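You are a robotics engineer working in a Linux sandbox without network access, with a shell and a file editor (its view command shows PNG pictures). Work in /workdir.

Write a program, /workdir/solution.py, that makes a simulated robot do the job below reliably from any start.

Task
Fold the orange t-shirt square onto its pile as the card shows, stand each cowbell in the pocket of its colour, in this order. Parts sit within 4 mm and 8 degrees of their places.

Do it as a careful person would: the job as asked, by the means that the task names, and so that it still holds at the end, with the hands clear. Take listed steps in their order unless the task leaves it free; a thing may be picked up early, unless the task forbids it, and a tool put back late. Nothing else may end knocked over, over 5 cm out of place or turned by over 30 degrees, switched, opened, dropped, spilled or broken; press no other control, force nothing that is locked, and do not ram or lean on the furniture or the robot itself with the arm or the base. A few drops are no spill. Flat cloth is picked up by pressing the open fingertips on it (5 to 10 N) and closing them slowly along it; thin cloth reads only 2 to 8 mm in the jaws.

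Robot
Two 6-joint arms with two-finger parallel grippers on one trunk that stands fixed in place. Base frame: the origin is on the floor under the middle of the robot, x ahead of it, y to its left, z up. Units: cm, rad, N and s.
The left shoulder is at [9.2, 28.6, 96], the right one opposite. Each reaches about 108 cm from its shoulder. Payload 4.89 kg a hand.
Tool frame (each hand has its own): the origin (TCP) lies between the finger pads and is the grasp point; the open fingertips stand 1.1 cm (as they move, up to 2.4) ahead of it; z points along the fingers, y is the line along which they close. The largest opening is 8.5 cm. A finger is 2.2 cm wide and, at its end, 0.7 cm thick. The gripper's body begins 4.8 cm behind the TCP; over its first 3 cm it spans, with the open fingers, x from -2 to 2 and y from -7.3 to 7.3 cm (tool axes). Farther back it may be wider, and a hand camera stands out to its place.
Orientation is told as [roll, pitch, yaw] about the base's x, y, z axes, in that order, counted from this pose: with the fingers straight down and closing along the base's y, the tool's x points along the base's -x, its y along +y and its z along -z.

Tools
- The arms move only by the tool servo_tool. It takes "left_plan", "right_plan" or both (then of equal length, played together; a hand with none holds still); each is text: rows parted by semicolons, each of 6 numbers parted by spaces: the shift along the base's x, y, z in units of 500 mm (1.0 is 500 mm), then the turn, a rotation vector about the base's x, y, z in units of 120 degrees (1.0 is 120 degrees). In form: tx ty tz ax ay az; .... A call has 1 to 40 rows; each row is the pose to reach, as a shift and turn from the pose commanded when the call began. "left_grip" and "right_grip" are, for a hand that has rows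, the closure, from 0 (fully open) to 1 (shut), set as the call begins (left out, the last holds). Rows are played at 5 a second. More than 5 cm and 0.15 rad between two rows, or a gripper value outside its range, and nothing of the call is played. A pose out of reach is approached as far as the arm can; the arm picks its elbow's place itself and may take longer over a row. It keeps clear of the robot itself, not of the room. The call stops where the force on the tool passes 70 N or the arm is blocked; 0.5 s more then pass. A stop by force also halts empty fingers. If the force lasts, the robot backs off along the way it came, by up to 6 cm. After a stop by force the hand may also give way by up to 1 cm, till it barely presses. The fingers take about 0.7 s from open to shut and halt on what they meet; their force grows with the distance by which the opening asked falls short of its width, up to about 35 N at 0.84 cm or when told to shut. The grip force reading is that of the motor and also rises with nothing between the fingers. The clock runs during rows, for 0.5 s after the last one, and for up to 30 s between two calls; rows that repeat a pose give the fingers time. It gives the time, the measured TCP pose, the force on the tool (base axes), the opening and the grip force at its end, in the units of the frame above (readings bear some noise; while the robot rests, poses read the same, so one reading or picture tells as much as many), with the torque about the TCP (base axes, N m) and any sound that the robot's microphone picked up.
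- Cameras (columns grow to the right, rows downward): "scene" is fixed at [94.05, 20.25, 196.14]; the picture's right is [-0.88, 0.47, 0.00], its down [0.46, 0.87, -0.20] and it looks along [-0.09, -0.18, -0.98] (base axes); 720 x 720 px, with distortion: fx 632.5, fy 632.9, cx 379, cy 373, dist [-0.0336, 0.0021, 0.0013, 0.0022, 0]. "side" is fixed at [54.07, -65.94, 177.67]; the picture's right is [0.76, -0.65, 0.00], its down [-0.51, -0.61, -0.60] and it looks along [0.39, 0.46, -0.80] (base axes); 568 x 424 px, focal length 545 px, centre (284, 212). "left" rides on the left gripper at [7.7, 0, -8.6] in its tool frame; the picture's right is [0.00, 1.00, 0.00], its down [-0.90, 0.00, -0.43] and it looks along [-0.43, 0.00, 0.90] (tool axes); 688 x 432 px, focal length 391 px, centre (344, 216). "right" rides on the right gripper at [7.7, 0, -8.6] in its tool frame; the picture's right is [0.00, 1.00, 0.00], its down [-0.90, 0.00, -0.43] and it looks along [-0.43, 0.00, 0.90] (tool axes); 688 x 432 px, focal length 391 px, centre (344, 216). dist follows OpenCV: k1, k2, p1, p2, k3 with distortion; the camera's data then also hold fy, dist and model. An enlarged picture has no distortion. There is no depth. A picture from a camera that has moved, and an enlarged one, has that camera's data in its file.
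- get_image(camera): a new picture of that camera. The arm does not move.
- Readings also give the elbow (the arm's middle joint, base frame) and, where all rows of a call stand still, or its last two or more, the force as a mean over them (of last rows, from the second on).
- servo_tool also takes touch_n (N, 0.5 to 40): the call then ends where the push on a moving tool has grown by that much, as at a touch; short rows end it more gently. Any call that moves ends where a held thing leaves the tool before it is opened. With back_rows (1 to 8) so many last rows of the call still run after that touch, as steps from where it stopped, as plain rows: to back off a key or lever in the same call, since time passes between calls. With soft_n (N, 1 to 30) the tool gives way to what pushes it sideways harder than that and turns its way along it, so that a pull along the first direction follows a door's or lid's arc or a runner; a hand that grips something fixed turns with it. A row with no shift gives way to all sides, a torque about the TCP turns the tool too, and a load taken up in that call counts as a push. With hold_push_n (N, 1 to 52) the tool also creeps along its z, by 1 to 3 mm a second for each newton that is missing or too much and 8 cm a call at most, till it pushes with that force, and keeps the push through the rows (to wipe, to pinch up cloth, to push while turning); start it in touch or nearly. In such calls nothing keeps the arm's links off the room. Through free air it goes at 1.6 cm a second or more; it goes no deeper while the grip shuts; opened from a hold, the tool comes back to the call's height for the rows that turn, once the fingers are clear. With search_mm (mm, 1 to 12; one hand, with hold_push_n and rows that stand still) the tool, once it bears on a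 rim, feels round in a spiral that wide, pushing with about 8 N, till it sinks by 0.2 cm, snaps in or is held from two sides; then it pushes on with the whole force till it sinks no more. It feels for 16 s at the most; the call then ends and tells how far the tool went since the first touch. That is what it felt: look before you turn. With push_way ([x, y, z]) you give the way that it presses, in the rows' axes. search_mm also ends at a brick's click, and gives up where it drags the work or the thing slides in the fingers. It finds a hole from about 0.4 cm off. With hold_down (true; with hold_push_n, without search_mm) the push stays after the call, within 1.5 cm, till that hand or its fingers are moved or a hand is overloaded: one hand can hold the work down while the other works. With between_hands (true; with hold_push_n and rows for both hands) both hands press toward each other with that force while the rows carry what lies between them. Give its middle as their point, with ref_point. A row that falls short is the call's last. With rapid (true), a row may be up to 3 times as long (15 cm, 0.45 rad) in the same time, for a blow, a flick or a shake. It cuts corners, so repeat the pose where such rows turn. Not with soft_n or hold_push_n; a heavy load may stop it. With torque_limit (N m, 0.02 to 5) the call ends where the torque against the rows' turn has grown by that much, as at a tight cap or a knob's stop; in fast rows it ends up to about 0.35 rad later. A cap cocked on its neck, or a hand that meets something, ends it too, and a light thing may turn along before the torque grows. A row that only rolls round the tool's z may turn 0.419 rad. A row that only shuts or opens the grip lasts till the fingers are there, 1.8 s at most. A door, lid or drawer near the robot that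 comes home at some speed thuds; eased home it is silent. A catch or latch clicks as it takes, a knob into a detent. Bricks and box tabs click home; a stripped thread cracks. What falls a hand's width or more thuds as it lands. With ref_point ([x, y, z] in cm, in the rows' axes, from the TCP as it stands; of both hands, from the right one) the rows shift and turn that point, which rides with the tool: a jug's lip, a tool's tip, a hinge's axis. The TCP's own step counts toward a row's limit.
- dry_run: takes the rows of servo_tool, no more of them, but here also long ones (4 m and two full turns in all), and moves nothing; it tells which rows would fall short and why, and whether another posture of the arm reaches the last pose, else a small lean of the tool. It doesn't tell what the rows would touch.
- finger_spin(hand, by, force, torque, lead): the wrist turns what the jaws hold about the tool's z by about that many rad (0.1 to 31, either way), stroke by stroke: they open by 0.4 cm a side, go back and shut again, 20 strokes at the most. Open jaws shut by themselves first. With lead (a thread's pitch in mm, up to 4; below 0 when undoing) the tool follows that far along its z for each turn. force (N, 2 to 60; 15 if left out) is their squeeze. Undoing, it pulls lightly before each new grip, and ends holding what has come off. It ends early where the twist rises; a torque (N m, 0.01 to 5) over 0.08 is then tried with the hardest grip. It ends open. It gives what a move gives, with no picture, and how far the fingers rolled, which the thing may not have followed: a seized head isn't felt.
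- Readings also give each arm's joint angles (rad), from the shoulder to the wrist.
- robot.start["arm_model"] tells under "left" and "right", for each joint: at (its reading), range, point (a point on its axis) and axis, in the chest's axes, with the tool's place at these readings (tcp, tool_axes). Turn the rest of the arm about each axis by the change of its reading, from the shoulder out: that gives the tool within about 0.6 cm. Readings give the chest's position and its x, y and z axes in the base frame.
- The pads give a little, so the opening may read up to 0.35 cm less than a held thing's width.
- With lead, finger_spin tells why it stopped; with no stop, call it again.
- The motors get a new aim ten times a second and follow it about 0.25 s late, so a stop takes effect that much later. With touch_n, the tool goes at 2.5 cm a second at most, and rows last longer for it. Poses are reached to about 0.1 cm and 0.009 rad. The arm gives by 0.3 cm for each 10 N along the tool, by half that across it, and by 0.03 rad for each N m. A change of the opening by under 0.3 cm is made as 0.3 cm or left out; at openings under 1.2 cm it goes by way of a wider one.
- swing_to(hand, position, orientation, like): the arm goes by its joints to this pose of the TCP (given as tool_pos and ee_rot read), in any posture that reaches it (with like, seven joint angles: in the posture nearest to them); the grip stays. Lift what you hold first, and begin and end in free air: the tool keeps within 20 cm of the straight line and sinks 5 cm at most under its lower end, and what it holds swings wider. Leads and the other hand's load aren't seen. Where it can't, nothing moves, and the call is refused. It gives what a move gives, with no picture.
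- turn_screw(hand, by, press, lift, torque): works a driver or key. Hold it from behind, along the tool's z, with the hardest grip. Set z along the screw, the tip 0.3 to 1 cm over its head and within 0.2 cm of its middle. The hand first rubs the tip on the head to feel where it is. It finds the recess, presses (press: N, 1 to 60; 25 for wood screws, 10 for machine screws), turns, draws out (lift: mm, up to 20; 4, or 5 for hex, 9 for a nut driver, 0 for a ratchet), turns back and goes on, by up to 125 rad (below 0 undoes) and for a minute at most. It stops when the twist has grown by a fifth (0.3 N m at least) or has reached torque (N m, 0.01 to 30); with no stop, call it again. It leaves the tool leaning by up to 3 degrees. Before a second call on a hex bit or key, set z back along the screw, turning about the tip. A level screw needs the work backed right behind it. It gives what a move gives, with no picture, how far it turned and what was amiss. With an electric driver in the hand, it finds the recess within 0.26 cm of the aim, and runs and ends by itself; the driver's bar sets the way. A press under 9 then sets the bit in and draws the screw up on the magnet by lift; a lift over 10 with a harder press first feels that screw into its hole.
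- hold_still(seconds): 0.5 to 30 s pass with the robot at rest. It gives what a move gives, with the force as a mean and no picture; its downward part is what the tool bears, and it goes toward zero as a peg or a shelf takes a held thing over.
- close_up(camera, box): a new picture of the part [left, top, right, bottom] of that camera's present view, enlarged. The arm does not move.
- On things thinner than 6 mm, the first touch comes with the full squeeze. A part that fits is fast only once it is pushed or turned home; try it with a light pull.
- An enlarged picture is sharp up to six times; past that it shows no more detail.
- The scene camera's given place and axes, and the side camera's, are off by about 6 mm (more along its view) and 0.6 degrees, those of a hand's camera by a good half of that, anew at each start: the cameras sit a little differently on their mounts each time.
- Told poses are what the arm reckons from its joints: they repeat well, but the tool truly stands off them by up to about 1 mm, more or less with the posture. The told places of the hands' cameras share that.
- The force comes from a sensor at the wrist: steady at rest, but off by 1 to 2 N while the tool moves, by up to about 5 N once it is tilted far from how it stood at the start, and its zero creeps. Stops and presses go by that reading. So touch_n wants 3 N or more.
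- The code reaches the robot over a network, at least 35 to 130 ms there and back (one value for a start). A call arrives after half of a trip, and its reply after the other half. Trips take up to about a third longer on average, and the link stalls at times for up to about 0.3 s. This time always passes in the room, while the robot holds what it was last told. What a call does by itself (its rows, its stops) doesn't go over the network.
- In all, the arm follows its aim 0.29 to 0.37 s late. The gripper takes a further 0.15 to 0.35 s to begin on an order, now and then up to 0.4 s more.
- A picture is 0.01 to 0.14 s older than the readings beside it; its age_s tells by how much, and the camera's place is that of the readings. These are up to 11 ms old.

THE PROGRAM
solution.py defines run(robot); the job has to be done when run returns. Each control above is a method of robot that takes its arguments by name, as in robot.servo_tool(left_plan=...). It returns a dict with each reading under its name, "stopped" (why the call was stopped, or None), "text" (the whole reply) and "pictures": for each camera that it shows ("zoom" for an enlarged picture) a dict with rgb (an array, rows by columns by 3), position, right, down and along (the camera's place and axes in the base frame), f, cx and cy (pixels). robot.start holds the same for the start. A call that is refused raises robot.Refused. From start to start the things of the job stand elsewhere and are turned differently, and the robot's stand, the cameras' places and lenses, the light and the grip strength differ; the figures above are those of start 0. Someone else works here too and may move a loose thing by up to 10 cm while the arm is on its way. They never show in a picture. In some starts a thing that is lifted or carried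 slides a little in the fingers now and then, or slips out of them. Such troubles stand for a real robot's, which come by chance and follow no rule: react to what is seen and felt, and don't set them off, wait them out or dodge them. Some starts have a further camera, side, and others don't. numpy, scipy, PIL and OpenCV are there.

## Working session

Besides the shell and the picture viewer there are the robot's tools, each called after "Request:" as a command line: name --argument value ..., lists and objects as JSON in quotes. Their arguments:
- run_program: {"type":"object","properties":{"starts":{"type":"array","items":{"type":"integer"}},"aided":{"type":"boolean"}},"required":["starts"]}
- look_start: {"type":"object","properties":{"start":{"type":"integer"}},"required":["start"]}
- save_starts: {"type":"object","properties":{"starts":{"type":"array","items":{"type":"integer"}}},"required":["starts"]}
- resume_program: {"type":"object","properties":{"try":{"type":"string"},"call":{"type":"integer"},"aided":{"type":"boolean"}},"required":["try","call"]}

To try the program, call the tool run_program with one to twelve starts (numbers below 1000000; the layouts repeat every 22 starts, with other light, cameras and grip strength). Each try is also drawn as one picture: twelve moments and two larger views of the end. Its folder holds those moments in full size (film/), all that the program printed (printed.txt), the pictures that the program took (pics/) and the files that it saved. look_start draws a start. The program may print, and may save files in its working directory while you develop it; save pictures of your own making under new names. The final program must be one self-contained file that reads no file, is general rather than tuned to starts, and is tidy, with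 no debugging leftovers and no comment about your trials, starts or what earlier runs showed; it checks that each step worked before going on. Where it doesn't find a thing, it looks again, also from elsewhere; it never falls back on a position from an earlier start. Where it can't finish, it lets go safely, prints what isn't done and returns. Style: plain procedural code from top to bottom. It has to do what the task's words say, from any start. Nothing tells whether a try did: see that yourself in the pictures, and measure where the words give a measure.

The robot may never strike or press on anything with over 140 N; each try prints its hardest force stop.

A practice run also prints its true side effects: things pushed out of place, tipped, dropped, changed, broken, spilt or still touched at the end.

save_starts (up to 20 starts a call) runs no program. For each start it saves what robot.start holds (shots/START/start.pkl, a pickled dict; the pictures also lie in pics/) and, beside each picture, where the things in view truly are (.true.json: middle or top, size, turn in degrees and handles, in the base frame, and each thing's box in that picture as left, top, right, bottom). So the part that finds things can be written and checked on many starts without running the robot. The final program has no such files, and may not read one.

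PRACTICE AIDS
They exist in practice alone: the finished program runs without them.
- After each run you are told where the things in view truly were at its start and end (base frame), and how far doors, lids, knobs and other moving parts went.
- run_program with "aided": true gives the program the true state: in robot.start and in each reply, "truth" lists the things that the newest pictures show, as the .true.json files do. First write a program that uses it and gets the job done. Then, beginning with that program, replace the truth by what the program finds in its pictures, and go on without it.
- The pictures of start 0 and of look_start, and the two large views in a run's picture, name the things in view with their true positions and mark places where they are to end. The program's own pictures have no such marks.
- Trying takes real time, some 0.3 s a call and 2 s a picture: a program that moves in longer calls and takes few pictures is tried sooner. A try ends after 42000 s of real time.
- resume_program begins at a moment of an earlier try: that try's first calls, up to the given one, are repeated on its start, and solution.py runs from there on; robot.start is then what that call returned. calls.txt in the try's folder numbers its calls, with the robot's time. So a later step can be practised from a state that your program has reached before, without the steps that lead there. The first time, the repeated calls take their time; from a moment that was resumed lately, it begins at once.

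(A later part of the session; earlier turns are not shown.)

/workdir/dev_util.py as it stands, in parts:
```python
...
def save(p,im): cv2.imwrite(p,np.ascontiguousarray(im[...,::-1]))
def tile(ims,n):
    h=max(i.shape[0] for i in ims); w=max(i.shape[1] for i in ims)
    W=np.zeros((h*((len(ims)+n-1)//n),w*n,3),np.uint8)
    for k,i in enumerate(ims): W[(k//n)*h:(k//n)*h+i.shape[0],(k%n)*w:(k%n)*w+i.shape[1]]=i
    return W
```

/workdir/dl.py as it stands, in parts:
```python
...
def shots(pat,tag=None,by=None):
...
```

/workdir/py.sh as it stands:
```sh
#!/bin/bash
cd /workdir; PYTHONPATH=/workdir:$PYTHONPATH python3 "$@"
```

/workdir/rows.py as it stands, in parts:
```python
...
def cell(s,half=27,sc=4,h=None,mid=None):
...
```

View /workdir/tmp/a.jpg

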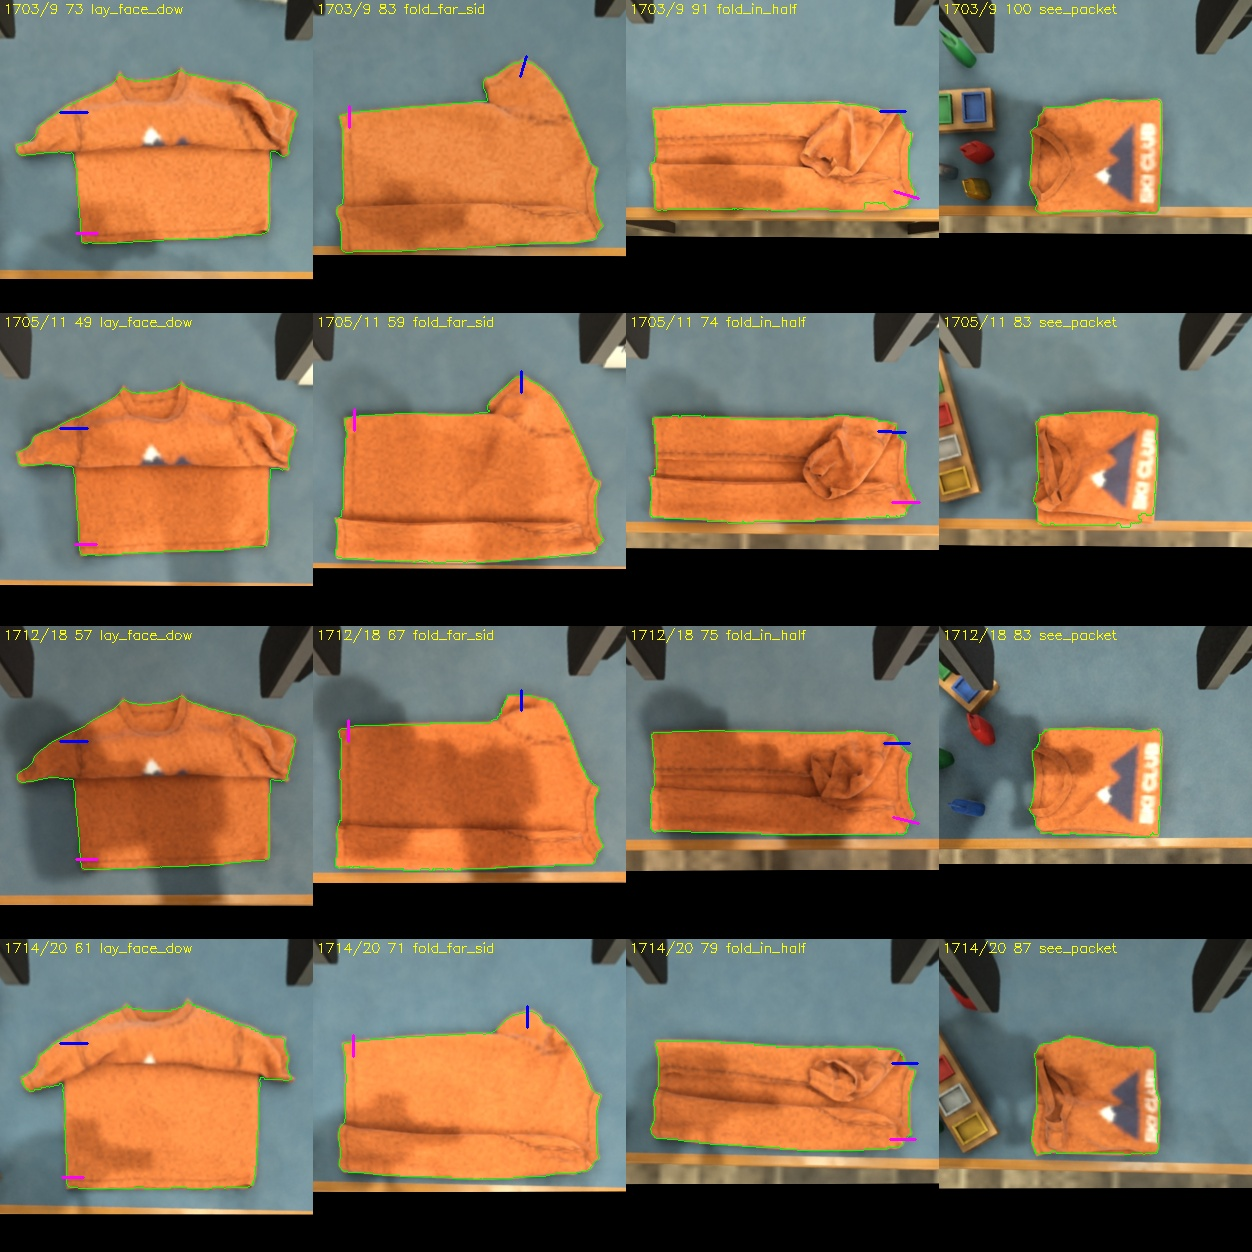

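```bash
cd /workdir; grep -nE 'WORKPLACE|^SHIRT|PINCH|TENSION|PRINT' runs/021_start1708/log.txt | cut -c1-220; awk '$1>="073" && $1<="097" && $1 ~ /^[0-9]+$/' runs/021_start1708/log.txt | sed 's/<fold_shirt//; s/real=[0-9]*//' | cut -c1-330; cat > tmp/one.py <<'EOF'
from rows import *
pat=sys.argv[1]; lo,hi=int(sys.argv[2]),int(sys.argv[3]); out=[]
for s in shots(pat):
    if lo<=s['n']<=hi and s['shot']['camera'] in('left','right'): out.append(cell(s,30,6,0.5))
save('/workdir/tmp/a.jpg',tile(out,4))
EOF
./py.sh tmp/one.py 021_start1708 66 100
```

```text
4:WORKPLACE [0.0, -48.29, 0.0] -1.0 -1.3 pile [19.48, -86.46] 4.4 [10.88, 9.37] {'depth': 3.3, 'over': 3.5, 'tip': 40, 'slack': 1.3, 'first tip': 10, 'collar': -0.4, 'flap': 0.8, 'side': 0.0}
92:PINCH spread_shirt<fold_shirt True l [6.9, -45.2, 0.1] lean 15 w0.39 r [24.4, -60.3, 0.2] lean 33 w0.27
97:SHIRT lay_face_down<fold_shirt x 6.0 33.33 y -21.67 26.0 area 870.03 rect [19.49, 2.03] 2.2 [13.64, 23.76] TRUE 
101:PINCH lay_face_down<fold_shirt True r [8.8, -66.7, 0.0] lean 33 w0.23 l [28.8, -63.1, -0.0] lean 12 w0.47
103:TENSION 1.96
109:SHIRT lay_face_down<fold_shirt x 22.17 38.67 y -8.0 28.0 area 301.25 rect [31.22, 10.48] 12.85 [5.89, 18.34] TRUE 
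110:PRINT Stopped, because the shirt has not come to lie spread out. Not done: folding the shirt onto its pile; putting the board back; standing the cowbells in their pockets.
073 press_and_slide<spread_shirt t=179.1  STOP stopped in row 16 (left hand): the force on the to  | l [19.8, -62.0, 1.2] F[0.6, 0.7, 3.5] w8.50 g0
074 press_and_slide<spread_shirt t=183.0    | l [10.8, -50.3, 0.5] F[2.9, 0.2, 6.3] w8.66 g3
075 press_and_slide<spread_shirt t=184.3  STOP stopped in row 4 (left hand): the held thing left   | l [10.7, -50.2, 8.3] F[0.5, 0.1, 0.7] w8.50 g0
076 travel<look<see_heap t=185.6    | l [10.7, -50.2, 18.3] F[0.2, 0.7, 0.5] w8.50 g0 | r [-53.9, -99.4, 28.3] F[0.4, -0.2, -0.2] w8.50 g0
077 travel<look<see_heap t=190.6    | l [18.4, -27.1, 28.3] F[0.7, 0.1, 0.3] w8.50 g0 | r [7.3, -52.8, 26.4] F[0.1, -0.4, -0.3] w8.50 g0
079 travel<pinch<spread_shirt t=194.9    | l [6.9, -45.1, 6.3] F[1.5, 0.9, -0.1] w5.03 g0 | r [24.5, -60.3, 6.5] F[0.8, -0.4, 0.7] w5.03 g0
080 pinch<spread_shirt t=196.6    | l [6.8, -45.2, 0.4] F[0.2, 0.7, 6.9] w5.07 g2 | r [24.5, -60.3, 0.9] F[0.5, -0.9, 5.6] w5.03 g1
081 pinch<spread_shirt t=199.0    | l [6.9, -45.2, 0.4] F[2.0, -0.4, 5.9] w0.39 g43 | r [24.5, -60.2, 0.9] F[0.7, 0.9, 6.6] w0.27 g43
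082 draw_cloth<spread_shirt t=206.9    | l [22.0, -28.3, 1.0] F[1.4, 1.2, 0.8] w0.39 g43 | r [22.1, -68.2, 1.1] F[1.0, 0.6, 1.5] w0.23 g43
083 let_go<spread_shirt t=208.8    | l [22.0, -28.3, 1.2] F[0.8, 1.7, 0.5] w3.47 g0 | r [22.0, -68.3, 1.3] F[1.0, -0.1, 2.1] w3.55 g0
084 let_go<spread_shirt t=210.2    | l [20.3, -27.6, 12.8] F[0.9, 1.4, 0.8] w3.47 g0 | r [20.4, -68.9, 12.9] F[0.5, -0.5, 0.4] w3.55 g0
085 travel<look<look_at_shirt t=215.6    | l [14.4, -48.3, 38.5] F[0.7, 0.0, 0.5] w8.50 g0 | r [-53.9, -99.4, 27.1] F[0.3, -0.1, -0.6] w3.55 g0
087 travel<pinch<lay_face_down t=222.9    | l [28.8, -63.1, 6.1] F[0.8, 1.1, 0.6] w4.52 g0 | r [8.8, -66.7, 6.4] F[0.6, -0.8, 0.7] w3.55 g0
088 pinch<lay_face_down t=224.6    | l [28.9, -63.1, 0.4] F[0.2, 1.1, 7.3] w4.52 g1 | r [8.8, -66.7, 0.7] F[0.4, -1.2, 5.5] w3.55 g1
089 pinch<lay_face_down t=230.9    | l [28.9, -63.1, 0.4] F[0.6, 0.7, 8.3] w0.47 g13 | r [8.9, -66.6, 0.8] F[-0.5, 0.6, 7.6] w0.23 g43
090 draw_cloth<lay_face_down t=238.2    | l [31.9, -29.9, 43.0] F[3.2, 0.0, 0.3] w0.43 g12 | r [27.7, -68.4, 43.0] F[-2.1, 0.8, 1.4] w0.20 g43
091 draw_cloth<lay_face_down t=241.7   ["left hand out of reach, approached as far as the arm can: row 14 (row 14: the arm would meet the robot's body; short by 1.5 cm and 0.0 rad)"] | l [5.5, -29.6, 9.2] F[4.6, -1.0, 0.4] w0.43 g11 | r [2.8, -68.8, 8.4] F[-2.6, 2.3, 0.9] w0.20 g43
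092 draw_cloth<lay_face_down t=245.2    | l [32.0, -29.7, 44.0] F[3.5, -0.6, -0.1] w0.43 g12 | r [27.5, -68.6, 43.9] F[-2.3, 1.7, 0.3] w0.20 g42
093 let_go<draw_cloth<lay_face_down t=247.1    | l [32.0, -29.7, 44.2] F[1.9, 2.4, 1.2] w3.04 g0 | r [27.5, -68.8, 44.2] F[0.3, -1.8, 0.4] w3.00 g0
094 let_go<draw_cloth<lay_face_down t=248.6    | l [28.8, -29.7, 54.5] F[1.3, 2.5, 0.9] w3.04 g0 | r [23.3, -68.5, 53.9] F[0.3, -1.4, 0.8] w3.00 g0
095 travel<look<look_at_shirt t=255.5    | l [14.5, -48.2, 38.6] F[0.8, -0.6, 0.9] w8.50 g0 | r [-53.9, -99.6, 27.0] F[0.9, 0.2, -0.5] w3.00 g0
097 travel t=258.4    | l [18.5, -27.0, 28.2] F[1.2, -0.4, 0.4] w8.50 g0 | r [-53.8, -99.6, 27.0] F[1.0, -0.2, -0.1] w3.00 g0
```

View /workdir/tmp/a.jpg

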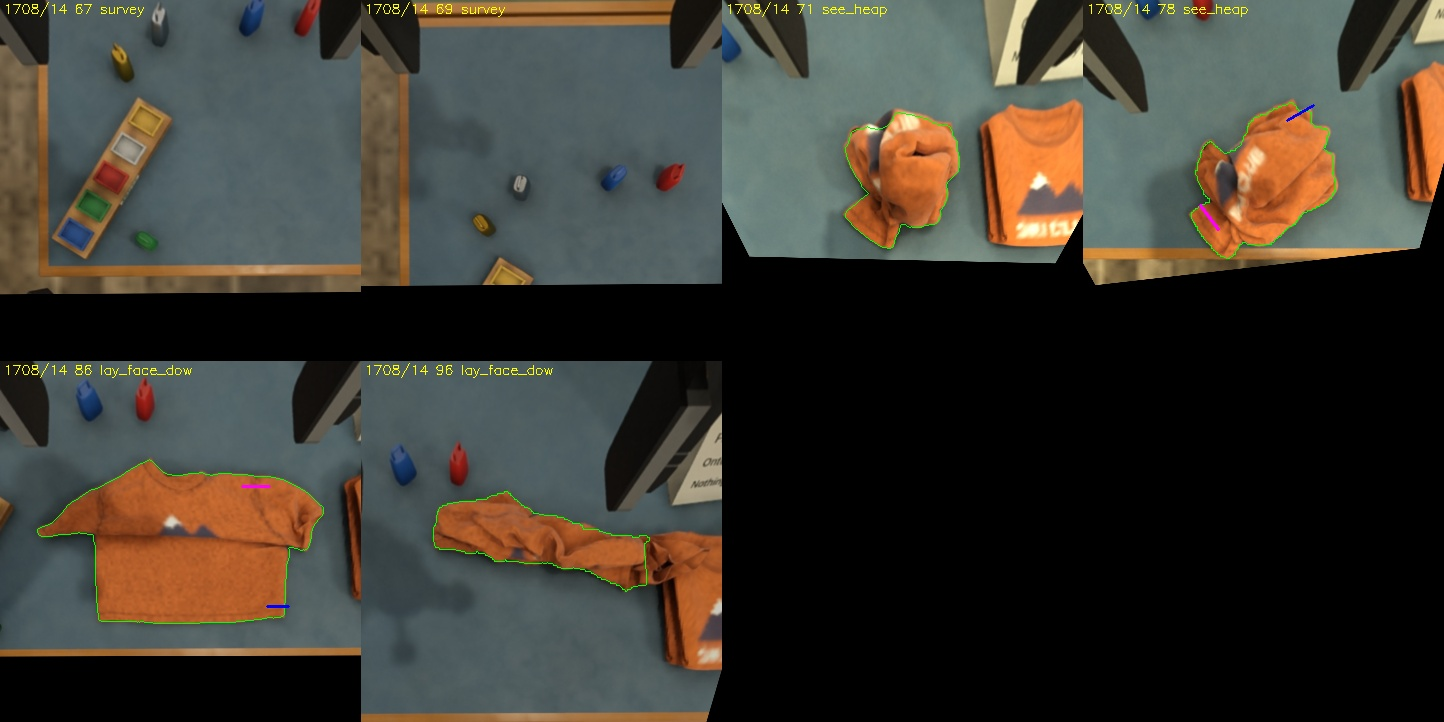

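View /workdir/runs/021_start1708/film.png

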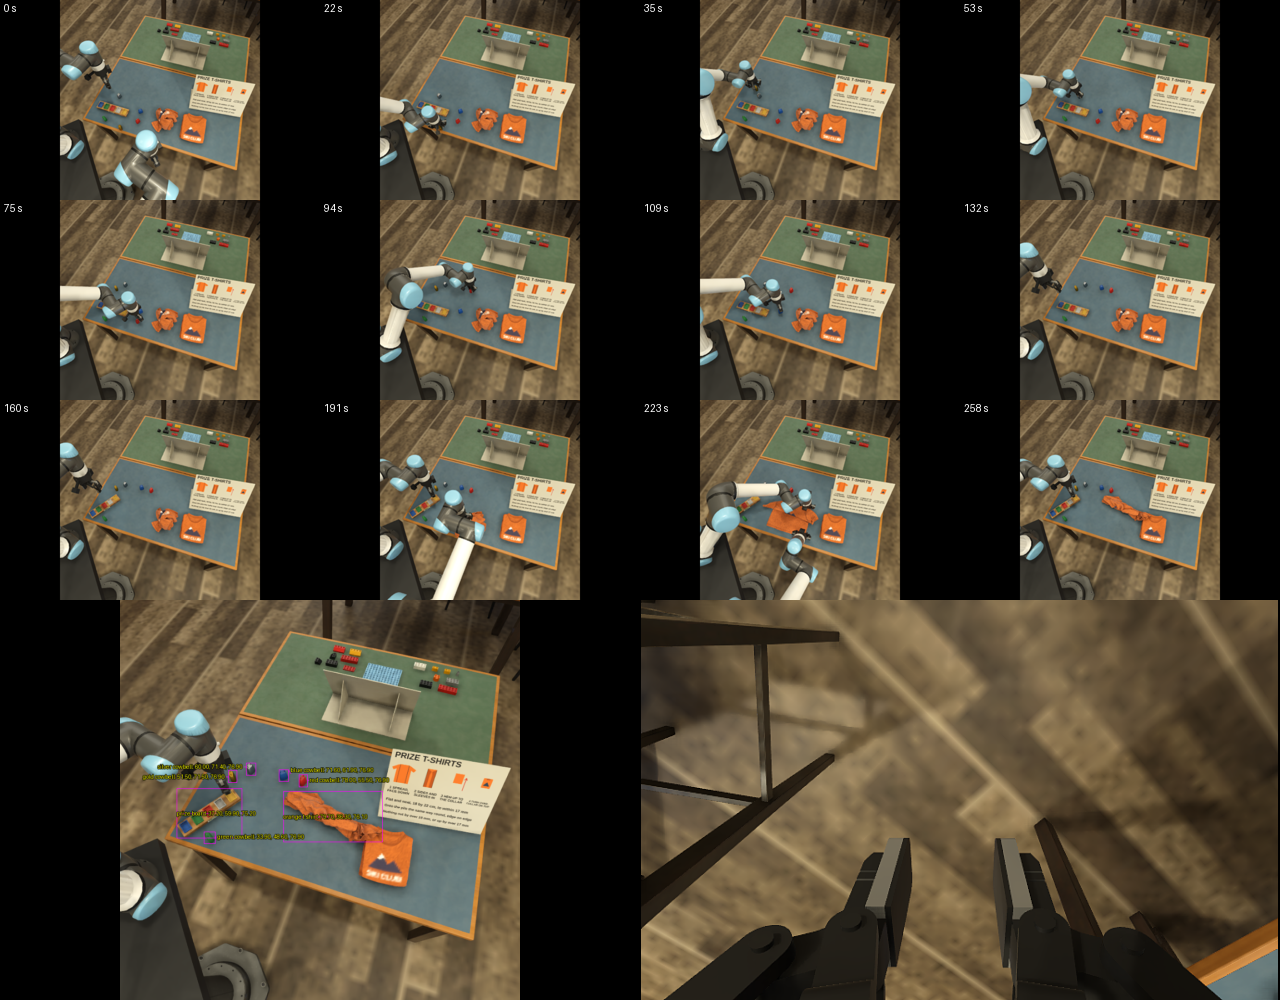

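```bash
cd /workdir; grep -nE 'WORKPLACE|^SHIRT|PINCH|TENSION|PRINT|GRIPS|BERTH|FETCHED|^PILE' runs/021_start1710/log.txt | sed 's/<fold_shirt//' | cut -c1-180; awk '$1>="141" && $1<="150" && $1 ~ /^[0-9]+$/' runs/021_start1710/log.txt | sed 's/<fold_shirt//; s/real=[0-9]*//; s/out of reach, approached as far as the arm can//g' | cut -c1-360; cat > tmp/one.py <<'EOF'
from rows import *
pat=sys.argv[1]; lo,hi=int(sys.argv[2]),int(sys.argv[3]); out=[]
for s in shots(pat):
    if lo<=s['n']<=hi and s['shot']['camera'] in('left','right') and 'survey' not in s['by']: out.append(cell(s,28,5,0.5))
save('/workdir/tmp/a.jpg',tile(out,5))
EOF
./py.sh tmp/one.py 021_start1710 70 150; ./py.sh -c "
import cv2,numpy as np
a=cv2.imread('/workdir/tmp/a.jpg'); b=cv2.imread('/workdir/runs/021_start1710/film.png')[600:]
b=np.pad(b,((0,0),(0,max(0,a.shape[1]-b.shape[1])),(0,0))); cv2.imwrite('/workdir/tmp/a.jpg',np.vstack([a,b[:,:a.shape[1]]]))"
```

```text
4:WORKPLACE [44.0, 0.0, 0.0] 1.0 0.67 pile [14.84, -89.64] 12.99 [11.29, 9.83] {'depth': 3.3, 'over': 3.5, 'tip': 40, 'slack': 1.3, 'first tip': 10, 'collar': -0.4, 'flap': 0.8, 's
108:PINCH spread_shirt True l [30.9, -15.8, 0.1] lean 15 w0.43 r [37.3, -36.6, 0.2] lean 15 w0.26
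113:SHIRT lay_face_down x 5.17 35.33 y -23.0 22.67 area 940.71 rect [20.27, -0.24] 0.95 [14.99, 22.88] TRUE 
117:PINCH lay_face_down True l [55.4, -6.9, 0.0] lean 33 w0.33 r [57.6, -28.3, -0.0] lean 12 w0.43
119:TENSION 2.85
125:SHIRT fold_far_side x 0.67 28.17 y -22.83 21.33 area 958.4 rect [14.42, -0.75] 0.0 [13.75, 22.08] TRUE 
129:PINCH fold_far_side True l [62.9, -21.7, 0.0] lean 0 w0.26 r [34.8, -27.3, -0.0] lean 0 w0.26
134:SHIRT fold_in_half x -0.0 18.0 y -22.83 21.0 area 728.39 rect [9.0, -0.92] 0.0 [9.0, 21.92] TRUE 
138:PINCH fold_in_half True l [22.6, -2.4, 0.1] lean 39 w0.23 r [25.1, -16.1, 0.1] lean 11 w0.26
143:SHIRT see_packet<put_on_pile x 43.0 65.83 y -18.33 0.83 area 367.74 rect [54.35, -9.23] -5.34 [10.96, 9.29] TRUE 
146:PILE [16.45, -88.87] 12.09 [10.74, 9.56] 
147:BERTH [30.35, -30.87]
155:PILE [30.13, -30.69] 12.38 [10.75, 9.1] 
156:FETCHED [30.35, -30.87] [30.13, -30.69] 12.38 [10.75, 9.1] 
158:SHIRT see_packet<lift_onto_pile<put_on_pile x 43.01 65.68 y -18.56 0.77 area 369.69 rect [54.31, -9.25] -4.64 [10.93, 9.32] TRUE 
160:GRIPS 15.69 l [-7.2, 7.0] lean 36 cam 90 r [-7.6, -6.8] lean -9 cam 90
164:PINCH lift_onto_pile<put_on_pile True l [45.6, -1.5, 0.2] lean 37 w0.69 r [44.2, -15.3, 0.1] lean 14 w0.73
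171:PRINT Stopped, because an arm cannot get to where it is needed. Not done: folding the shirt onto its pile; putting the board back; standing the cowbells in their pockets.
174:PRINT The arms are not back at rest, because an arm cannot get to where it is needed.
141 draw_cloth<lift_onto_pile<put_on_pile t=388.3    | l [42.9, -20.8, 24.8] F[0.2, -0.4, -1.2] w0.59 g36 | r [45.5, -34.3, 24.9] F[0.0, 0.0, 0.6] w0.63 g36
144 draw_cloth<lift_onto_pile<put_on_pile t=393.8    | l [20.4, -25.7, 5.9] F[0.3, -0.1, 0.8] w0.59 g36 | r [23.0, -39.3, 6.0] F[0.2, -0.2, 0.8] w0.63 g36
147 let_go<lift_onto_pile<put_on_pile t=396.0    | l [20.3, -25.7, 6.1] F[-0.6, -0.5, -0.2] w3.00 g0 | r [22.9, -39.3, 6.2] F[0.5, -0.8, 0.8] w3.04 g0
148 let_go<lift_onto_pile<put_on_pile t=396.9   ['left hand : row 1 (row 1: the arm would meet the other arm; short by 1.6 cm and 0.0 rad)', 'right hand : row 1 (row 1: the arm would meet the other arm; short by 0.7 cm and 0.0 rad)'] | l [19.7, -25.3, 7.1] F[0.8, -0.7, -1.0] w3.00 g0 | r [21.9, -39.2, 8.1] F[0.0, -0.1, 0.6] w3.04 g0
149 travel<look<stack_outline t=399.3   ['left hand : row 1 (row 1: the arm would meet the other arm; short by 3.3 cm and 0.017 rad)'] | l [19.8, -25.3, 7.1] F[0.5, -0.7, -0.8] w3.00 g0 | r [21.1, -39.1, 12.0] F[0.1, -0.6, 0.7] w8.48 g0
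150 travel<look<stack_outline t=400.3   ['left hand : row 1 (row 1: the arm would meet the other arm; short by 3.0 cm and 0.017 rad)'] | l [19.8, -25.4, 7.4] F[0.5, -0.5, -0.7] w3.00 g0 | r [21.1, -39.1, 14.1] F[-0.7, -0.6, 0.0] w8.48 g0
```

View /workdir/tmp/a.jpg

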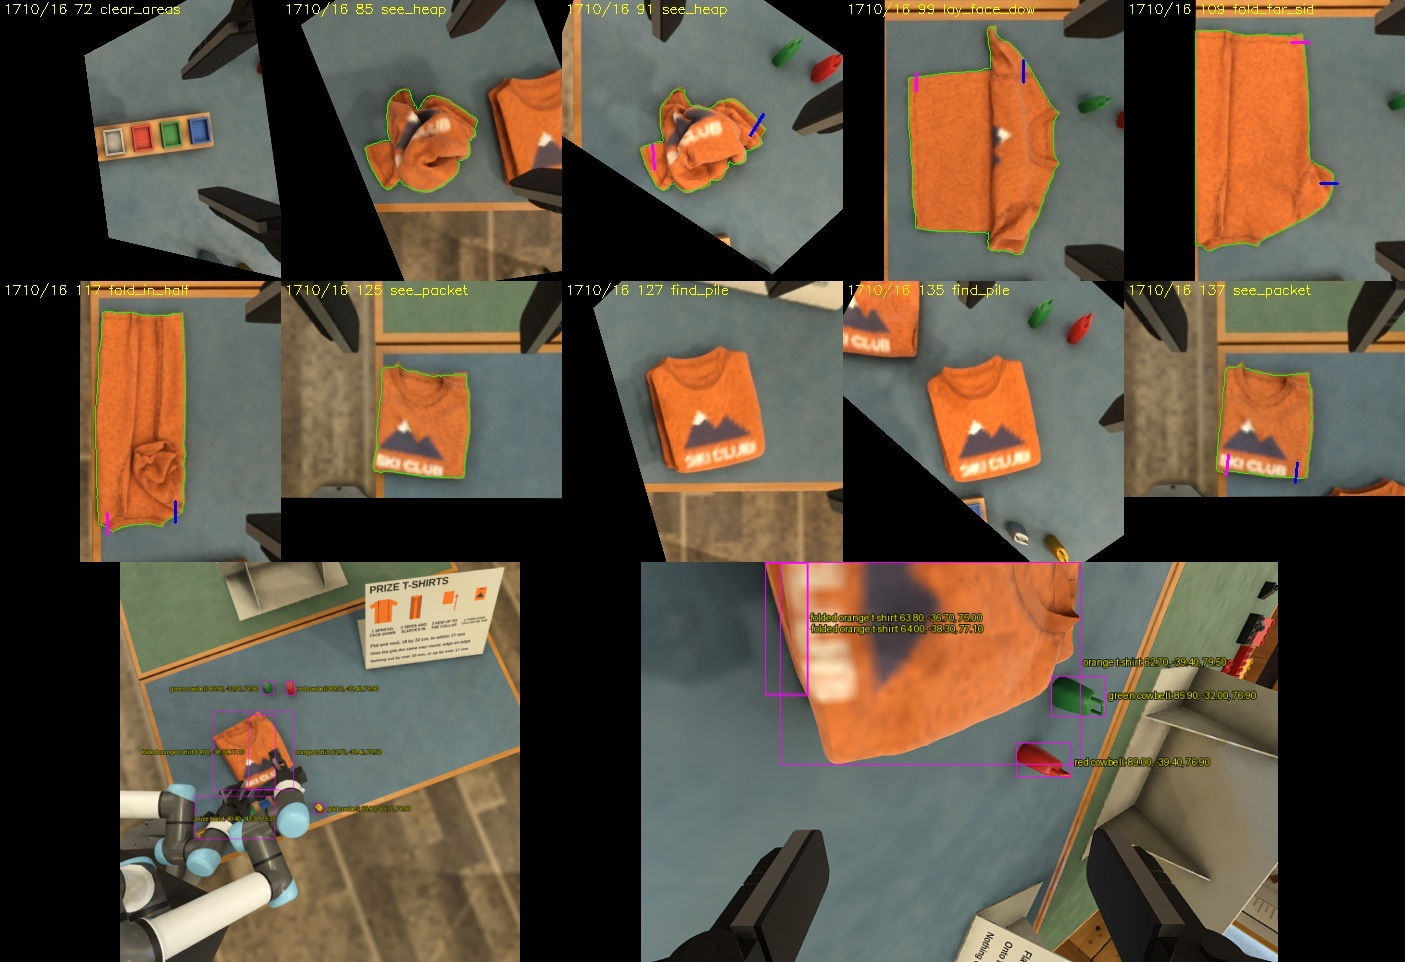

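```bash
cd /workdir; grep -nE 'SURVEY|PICK|CARRIED|LOWER|HELD|CHECK|FREE|ASIDE|EXAM|Error' runs/021_start1705/log.txt | tail -n +14 | cut -c1-170 | sed 's/true \[nan.*//' | head -70; tail -12 runs/021_start1705/log.txt | cut -c1-200
```

```text
46:SURVEY board [18.3, -20.92] 105.8 gol[10.7, -9.4] sil[17.6, -11.6] red[10.4, -16.1] gre[4.0, -12.7] blu[27.0, -11.5] seated 0
130:SURVEY board [18.3, -20.95] 105.8 gol[10.7, -9.4] sil[17.6, -11.7] red[10.4, -16.2] gre[4.0, -12.8] blu[27.0, -11.6] seated 0
140:SURVEY board [18.32, -26.88] 105.8 gol[10.7, -9.4] sil[17.6, -11.7] red[10.4, -16.1] gre[4.0, -12.8] blu[27.0, -11.6] seated 0
145:PICK gold ('left', 0, 2.5, [7.9, -29.8])
147:HELD gold fit-exp [-0.06, -0.0, 0.31] swing 2.0 true-exp [nan, nan, nan] tilt 0 true-fit [nan, nan, nan] board true-fit 
150:LOWER 0.36
154:LOWER 0.27
158:LOWER 0.32
162:LOWER -0.28
165:CARRIED gold True {'into_pocket': True}
167:SURVEY board [18.35, -26.88] 105.8 gol[8.0, -29.8] sil[17.6, -11.7] red[10.4, -16.1] gre[4.0, -12.8] blu[27.0, -11.6] seated 1
172:PICK silver ('left', 0, 2.5, [13.2, -28.4])
174:HELD gold fit-exp [0.0, 0.0, 0.03] swing -0.0 true-exp [nan, nan, nan] tilt 0 true-fit [nan, nan, nan] board true-fit 
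177:LOWER -0.05
180:CARRIED silver True {'into_pocket': True}
182:SURVEY board [18.35, -26.88] 105.8 sil[13.2, -28.4] gol[8.0, -29.8] red[10.4, -16.1] gre[4.0, -12.8] blu[27.0, -11.5] seated 2
187:PICK red ('left', 0, 2.5, [18.4, -26.9])
189:HELD gold fit-exp [0.09, -0.0, 0.14] swing 2.0 true-exp [nan, nan, nan] tilt 0 true-fit [nan, nan, nan] board true-fit 
192:LOWER -0.12
195:CARRIED red True {'into_pocket': True}
197:SURVEY board [18.32, -26.88] 105.8 red[18.3, -26.9] sil[13.1, -28.4] gol[7.9, -29.8] gre[4.0, -12.8] blu[27.0, -11.6] seated 3
202:PICK green ('left', 0, 2.5, [23.5, -25.4])
204:HELD gold fit-exp [0.14, -0.0, 0.08] swing 2.0 true-exp [nan, nan, nan] tilt 0 true-fit [nan, nan, nan] board true-fit 
207:LOWER -0.09
210:CARRIED green True {'into_pocket': True}
212:SURVEY board [18.28, -26.88] 105.8 red[18.3, -26.9] gre[23.5, -25.4] sil[13.1, -28.4] gol[7.9, -29.8] blu[27.0, -11.6] seated 4
217:PICK blue ('left', 0, 2.5, [28.7, -23.9])
219:HELD gold fit-exp [0.0, -0.0, 0.08] swing 0.0 true-exp [nan, nan, nan] tilt 0 true-fit [nan, nan, nan] board true-fit 
222:LOWER -0.09
225:CARRIED blue True {'into_pocket': True}
227:CHECK False ['blue', 'gold', 'green', 'red']
233:EXAMINED silver [13.12, -28.36] rest 0 floor 2.1 
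234:SURVEY board [18.35, -26.85] 105.8 red[18.3, -26.9] gol[8.0, -29.8] gre[23.5, -25.4] blu[28.7, -23.9] sil[13.1, -28.4] seated 4
239:PICK silver ('left', 0, 2.5, [13.2, -28.3])
241:HELD gold fit-exp [-0.14, 0.0, 0.25] swing -2.0 true-exp [nan, nan, nan] tilt 0 true-fit [nan, nan, nan] board true-fit 
244:LOWER 0.12
247:CARRIED silver True {'into_pocket': True}
249:CHECK False ['blue', 'gold', 'green', 'red']
256:EXAMINED silver [13.07, -28.38] rest 0 floor 2.1 
257:SURVEY board [18.33, -26.87] 105.8 red[18.3, -26.9] gol[7.9, -29.8] gre[23.5, -25.4] blu[28.7, -23.9] sil[13.1, -28.4] seated 4
262:PICK silver ('left', 0, 2.5, [13.1, -28.3])
264:HELD gold fit-exp [-0.28, -0.0, 0.36] swing -4.0 true-exp [nan, nan, nan] tilt 0 true-fit [nan, nan, nan] board true-fit 
267:LOWER 0.07
270:CARRIED silver True {'into_pocket': True}
272:CHECK False ['blue', 'gold', 'green', 'red']
277:EXAMINED silver [13.15, -28.23] rest 0 floor 2.1 
278:SURVEY board [18.35, -26.85] 105.8 red[18.3, -26.9] gol[8.0, -29.8] gre[23.5, -25.4] blu[28.7, -23.9] sil[13.2, -28.2] seated 4
283:PICK silver ('left', 0, 2.5, [13.2, -28.3])
285:HELD gold fit-exp [-0.16, 0.0, 0.54] swing 2.0 true-exp [nan, nan, nan] tilt 0 true-fit [nan, nan, nan] board true-fit 
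289:LOWER 0.0
292:CARRIED silver False {'into_pocket': True}
297:EXAMINED silver [13.14, -28.16] rest 0 floor 2.1 
298:SURVEY board [18.35, -26.82] 105.8 red[18.3, -26.8] gol[8.0, -29.8] gre[23.5, -25.3] blu[28.7, -23.9] sil[13.1, -28.2] seated 4
303:PICK silver ('left', 0, 2.5, [13.2, -28.3])
305:HELD gold fit-exp [-0.11, 0.0, 0.48] swing 2.0 true-exp [nan, nan, nan] tilt 0 true-fit [nan, nan, nan] board true-fit 
308:LOWER -0.13
311:CARRIED silver True {'into_pocket': True}
313:CHECK False ['blue', 'gold', 'green', 'red']
319:EXAMINED silver [13.14, -28.28] rest 0 floor 2.1 
320:SURVEY board [18.35, -26.85] 105.8 red[18.3, -26.9] gol[8.0, -29.8] gre[23.5, -25.4] blu[28.7, -23.9] sil[13.1, -28.3] seated 4
325:PICK silver ('left', 0, 2.5, [13.2, -28.3])
327:HELD gold fit-exp [-0.15, 0.0, 0.31] swing -0.0 true-exp [nan, nan, nan] tilt 0 true-fit [nan, nan, nan] board true-fit 
330:LOWER -0.02
333:CARRIED silver True {'into_pocket': True}
335:CHECK False ['blue', 'gold', 'green', 'red']
341:EXAMINED silver [13.07, -28.35] rest 0 floor 2.1 
342:SURVEY board [18.35, -26.85] 105.8 red[18.3, -26.9] gol[8.0, -29.8] gre[23.5, -25.4] blu[28.7, -23.9] sil[13.1, -28.3] seated 4
347:PICK silver ('left', 0, 2.5, [13.2, -28.3])
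349:HELD gold fit-exp [-0.29, 0.0, 0.3] swing -4.0 true-exp [nan, nan, nan] tilt 0 true-fit [nan, nan, nan] board true-fit 
353:LOWER 0.27
  File "solution.py", line 1966, in wrapped
    r = f(*a, **k)
  File "solution.py", line 1058, in carry_bell
    plan = pick_bell(colour, goals)
  File "solution.py", line 1966, in wrapped
    r = f(*a, **k)
  File "solution.py", line 976, in pick_bell
    hand, grasp, width, _ = plan_carry(colour, goals)
    ^^^^^^^^^^^^^^^^^^^^^
TypeError: cannot unpack non-iterable NoneType object

END  
```

```bash
cd /workdir; for k in 1699 1711 1697; do echo == $k; grep -nE 'SURVEY|PICK|CARRIED|HELD none|CHECK|PUSHED' runs/021_start$k/log.txt | cut -c1-150 | awk -F' ' '{ if ($1 ~ /SURVEY/) { k=$3 $4 $5; gsub(/\.[0-9]*/,"",k); if (k!=p) print; p=k } else if ($0 !~ /True|PICK [a-z]* \(/) print }'; done; grep -l -i 'moved' runs/021*/*.txt | head; sed -n 1,5p runs/021_start1699/calls.txt
```

```text
== 1699
2:SURVEY board [10.55, -18.88] 1.68 gol[2.7, -14.3] sil[22.7, -31.5] red[17.3, -46.6] gre[3.3, -22.4] blu[29.7, -27.8] seated 0
46:SURVEY board [10.73, -16.93] 1.68 gol[2.6, -14.3] sil[21.2, -28.1] red[25.6, -20.7] gre[3.4, -22.4] blu[29.7, -27.9] seated 0
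107:PUSHED [15.43, -96.68] [15.43, -96.68] 9.46 [10.7, 9.04]  
120:SURVEY board [10.62, -18.91] 1.52 gol[2.6, -14.2] sil[21.2, -28.1] red[25.6, -20.6] gre[3.4, -22.4] blu[29.7, -27.8] seated 0
167:SURVEY board [4.68, -20.72] 23.12 sil[6.8, -25.7] gol[8.9, -30.7] red[24.6, -21.6] gre[0.3, -23.5] blu[29.7, -27.8] seated 2
== 1711
2:SURVEY board [14.63, -16.43] 1.2 gol[10.4, -40.2] sil[27.1, -15.5] red[5.2, -34.4] gre[24.9, -38.6] blu[6.5, -16.3] seated 0
99:SURVEY board [42.62, -16.4] 1.52 gol[42.0, -38.7] sil[49.4, -16.0] red[48.0, -32.6] gre[52.6, -25.0] blu[4.4, -5.6] seated 0
171:PUSHED [17.11, -93.61] [16.11, -91.91] -2.73 [10.75, 9.29]  
186:SURVEY board [14.65, -16.43] 2.0 gol[42.1, -38.7] sil[49.5, -16.0] red[48.1, -32.6] gre[52.6, -25.0] blu[4.4, -5.5] seated 0
314:HELD none
323:SURVEY board [12.05, -16.78] 13.48 sil[13.3, -22.0] red[12.0, -16.8] gol[14.6, -27.3] gre[43.4, -22.5] LYING1 blu[4.1, -5.7] seated 3
== 1697
2:SURVEY board [22.25, -23.57] 12.68 gol[12.0, -26.0] sil[11.3, -19.5] red[20.7, -42.1] gre[22.2, -5.3] blu[6.6, -39.0] seated 0
48:CARRIED red False {}
78:SURVEY board [22.28, -23.55] 13.0 gol[41.8, -38.4] sil[37.2, -4.0] red[49.1, -36.7] gre[22.3, -5.4] blu[52.3, -26.3] seated 0
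94:SURVEY board [44.15, -20.43] 13.32 gol[41.7, -38.3] sil[37.2, -4.0] red[49.1, -36.8] gre[22.3, -5.3] blu[52.4, -26.4] seated 0
166:PUSHED [15.21, -97.21] [15.14, -95.53] -5.44 [10.67, 9.12]  
190:SURVEY board [22.28, -23.63] 13.32 gol[41.9, -38.4] sil[37.2, -4.0] red[49.1, -36.8] gre[22.3, -5.4] blu[52.4, -26.4] seated 0
1 4.0 s servo_tool
2 4.1 s get_image
3 9.7 s servo_tool
4 9.9 s get_image
5 14.0 s servo_tool
```

```bash
cd /workdir; sed -n 149,172p runs/021_start1699/log.txt | sed 's/real=[0-9]*//; s/<advance_bells<seat_bells//; s/<carry_bell//; s/true-exp.*//; s/| r \[[^|]*w8\.5.*//' | cut -c1-200; echo; sed -n 296,330p runs/021_start1711/log.txt | sed 's/real=[0-9]*//; s/<advance_bells<seat_bells//; s/<carry_bell//; s/true-exp.*//; s/| r \[[^|]*w8\.5.*//' | cut -c1-200; echo;  sed -n 38,56p runs/021_start1697/log.txt | sed 's/real=[0-9]*//; s/<advance_bells<seat_bells//; s/<carry_bell//; s/true-exp.*//; s/| r \[[^|]*w8\.5.*//' | cut -c1-200
```

```text
132 travel<look<survey t=337.2    | l [9.4, -24.1, 42.2] F[-0.6, 0.1, -0.2] w8.53 g0 
SURVEY board [10.62, -18.88] 1.52 sil[10.8, -24.3] gol[10.9, -29.7] red[25.7, -20.6] gre[3.4, -22.4] blu[29.7, -27.8] seated 2
134 travel<pick_bell t=341.8    | l [25.6, -20.7, 11.0] F[-0.4, -0.1, 0.2] w8.53 g0 
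136 pick_bell<advance_bells t=343.9    | l [25.4, -20.6, 7.8] F[-0.3, -0.3, 0.3] w4.09 g0
137 pick_bell<advance_bells t=347.3    | l [25.4, -20.6, 1.8] F[-1.1, -0.3, 0.4] w4.09 g0
138 set_fingers<pick_bell t=349.2    | l [25.4, -20.6, 1.8] F[-0.7, 0.1, 0.6] w2.35 g24
PICK red ('left', 0, 2.5, [10.6, -18.9])
139 carry_bell t=353.0    | l [10.5, -18.9, 5.8] F[0.1, 0.1, 0.1] w0.41 g20
140 carry_bell t=356.7    | l [25.5, -20.6, 5.9] F[-0.7, -0.2, -0.2] w0.41 g20
141 lower_bell<advance_bells t=358.5  STOP stopped in row 6 (left hand): the force on the too  | l [25.5, -20.6, 4.5] F[-0.7, 0.0, -0.3] w0.41 g20
LOWER 2.69
142 set_fingers<let_go_of_bell t=360.3    | l [25.5, -20.6, 4.6] F[-0.9, 0.0, -0.2] w3.60 g0
143 let_go_of_bell<advance_bells t=362.0    | l [25.5, -20.5, 17.2] F[-0.4, 0.0, -0.6] w3.60 g0
CARRIED red False {'into_pocket': True}
144 travel<look<survey t=365.8    | l [9.3, -24.0, 42.2] F[-0.4, 0.0, -0.1] w8.53 g0 
146 travel<look<examine_bell t=371.5    | l [23.4, -20.1, 19.0] F[-0.4, -0.3, 0.4] w8.53 g0 
148 travel<look<examine_bell t=375.4    | l [23.3, -23.0, 19.0] F[-0.9, -0.2, 0.2] w8.53 g0 
EXAMINED red [24.63, -21.59] rest 0 floor 0.0 true [nan, nan, nan] 0 0
SURVEY board [4.68, -20.72] 23.12 sil[6.8, -25.7] gol[8.9, -30.7] red[24.6, -21.6] gre[0.3, -23.5] blu[29.7, -27.8] seated 2
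150 travel<pick_bell t=378.5    | l [24.6, -21.6, 11.0] F[-0.6, 0.0, 0.0] w8.53 g0 
152 pick_bell<advance_bells t=381.1    | l [24.6, -21.4, 8.0] F[-0.4, -0.3, 0.2] w4.09 g0
153 pick_bell<advance_bells t=384.4    | l [24.6, -21.5, 1.9] F[-0.9, -0.2, 0.7] w4.09 g0
154 set_fingers<pick_bell t=386.5    | l [24.6, -21.5, 1.8] F[-0.6, -0.4, 0.7] w2.35 g24
PICK red ('left', 0, 2.5, [4.7, -20.7])

PICK red ('left', 0, 2.5, [14.7, -16.4])
265 carry_bell t=642.3    | l [14.7, -16.5, 5.8] F[0.5, 0.5, -0.4] w2.35 g35
HELD gold fit-exp [0.04, 0.0, 0.14] swing 2.0 
267 lower_bell<seat_held_bell t=644.3    | l [14.8, -16.5, 4.9] F[0.4, -0.1, -0.8] w2.35 g35
268 lower_bell<seat_held_bell t=646.8  STOP stopped in row 10 (left hand): the force on the to  | l [14.8, -16.5, 3.5] F[0.4, 0.1, 0.7] w2.35 g35
LOWER -0.12
269 set_fingers<let_go_of_bell t=648.5    | l [14.8, -16.5, 3.7] F[0.3, 0.5, 0.1] w3.65 g0
270 let_go_of_bell<advance_bells t=650.1    | l [14.9, -16.4, 17.1] F[0.9, 0.2, -0.7] w3.65 g0
CARRIED red True {'into_pocket': True}
271 travel<look<survey t=656.6    | l [9.3, -24.0, 42.2] F[0.3, 0.8, -0.5] w8.47 g0 
273 travel<look<survey t=659.9    | l [36.4, -24.0, 38.3] F[0.5, 0.6, -0.5] w8.47 g0 
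SURVEY board [14.65, -16.45] 2.0 sil[14.8, -21.8] red[14.7, -16.4] gol[15.0, -27.2] gre[52.5, -25.0] blu[4.4, -5.6] seated 3
275 travel<pick_bell t=664.1    | l [52.5, -25.0, 11.0] F[0.7, 0.4, 0.6] w8.47 g0 
277 pick_bell<advance_bells t=666.3    | l [52.5, -25.0, 7.9] F[-0.1, -0.1, -0.3] w4.09 g0
278 pick_bell<advance_bells t=669.6    | l [52.6, -25.0, 1.8] F[0.8, 0.3, -0.1] w4.09 g0
279 set_fingers<pick_bell t=671.7    | l [52.6, -25.0, 1.7] F[0.9, 0.4, -0.2] w2.35 g35
PICK green ('left', 0, 2.5, [14.5, -11.1])
280 carry_bell t=677.6    | l [14.5, -11.1, 5.9] F[2.4, 2.0, 1.1] w2.15 g35
HELD none
282 carry_bell t=682.7  STOP stopped in row 21 (left hand): the held thing left  | l [43.6, -20.9, 5.4] F[0.1, 0.7, 0.1] w0.00 g23
283 set_fingers<let_go_of_bell t=684.6    | l [43.6, -20.9, 5.5] F[0.3, 0.7, -0.2] w3.60 g0
284 let_go_of_bell<advance_bells t=686.3    | l [43.6, -20.9, 17.1] F[1.2, 0.5, -0.6] w3.60 g0
CARRIED green False {'into_pocket': True}
285 travel<look<survey t=691.4    | l [9.3, -24.0, 42.3] F[0.9, 1.1, 0.1] w8.53 g0 
287 travel<look<examine_bell t=697.1    | l [44.0, -20.5, 18.9] F[0.6, -0.7, -0.2] w8.53 g0 
289 travel<look<examine_bell t=700.9    | l [41.5, -22.3, 18.9] F[-0.1, 0.8, 0.0] w8.53 g0 
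EXAMINED green [43.37, -22.49] rest 1 floor 0.0 true [nan, nan, nan] 0 0
SURVEY board [12.05, -16.78] 13.48 sil[13.3, -22.0] red[12.0, -16.8] gol[14.6, -27.3] gre[43.4, -22.5] LYING1 blu[4.1, -5.7] seated 3
291 travel<pick_bell t=704.2    | l [42.9, -22.1, 9.6] F[0.8, 0.1, -0.2] w8.53 g0 
293 pick_bell<set_aside t=705.8    | l [43.0, -22.1, 6.6] F[0.4, -0.4, 0.0] w5.25 g0
294 pick_bell<set_aside t=709.1    | l [43.0, -22.2, 0.7] F[0.4, 0.4, -0.3] w5.25 g0
295 set_fingers<pick_bell t=711.0    | l [43.0, -22.2, 0.4] F[0.7, 0.4, -0.1] w3.57 g34
PICK green ('left', 0, 3.6, [22.5, -16.0])
296 carry_bell<set_aside<free_bell t=716.7    | l [22.6, -16.4, 4.5] F[0.5, -0.9, -0.4] w3.57 g34
297 lower_bell<set_aside t=718.8    | l [22.5, -16.5, 1.6] F[0.5, -0.3, -0.5] w3.57 g35

031 travel<pick_bell t=83.3    | l [20.6, -42.0, 11.0] F[0.4, 0.3, 0.8] w8.52 g0 
033 pick_bell<set_aside t=85.8    | l [20.9, -42.2, 7.9] F[0.4, -0.2, 0.7] w4.15 g0
034 pick_bell<set_aside t=89.2    | l [20.9, -42.2, 1.9] F[1.1, -0.2, 1.4] w4.15 g0
035 set_fingers<pick_bell t=91.1    | l [20.9, -42.2, 1.7] F[1.2, -0.3, 1.6] w2.35 g29
PICK red ('left', 0, 2.5, [49.5, -37.0])
036 carry_bell<set_aside<free_bell t=96.5    | l [49.5, -37.0, 4.0] F[0.4, 0.4, -0.3] w2.35 g29
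037 lower_bell<set_aside t=97.9  STOP stopped in row 4 (left hand): the force on the too  | l [49.5, -37.0, 3.4] F[0.6, -0.2, 1.2] w2.35 g28
LOWER 1.71
038 set_fingers<let_go_of_bell t=99.7    | l [49.5, -37.0, 3.5] F[0.7, -0.1, 0.4] w3.60 g0
039 let_go_of_bell<set_aside t=101.4    | l [49.5, -36.9, 17.1] F[1.4, 0.9, -0.9] w3.60 g0
CARRIED red False {}
ASIDE red True
FREE red True
040 travel<look<survey t=105.5    | l [9.4, -24.0, 42.2] F[1.3, 0.1, -0.7] w8.52 g0 
042 travel<look<survey t=113.1    | l [21.8, -22.2, 22.9] F[0.9, -0.6, 0.5] w8.52 g0 
044 travel<look<survey t=117.5    | l [36.4, -24.0, 38.3] F[0.2, 0.0, 0.4] w8.52 g0 
046 travel<look<examine_bell t=122.8    | l [48.8, -34.5, 18.9] F[0.1, -0.7, 0.5] w8.52 g0 
048 travel<look<examine_bell t=126.6    | l [46.4, -36.0, 18.9] F[0.2, 1.1, -0.3] w8.52 g0 
EXAMINED red [49.14, -36.76] rest 0 floor 0.0 true [nan, nan, nan] 0 0
```

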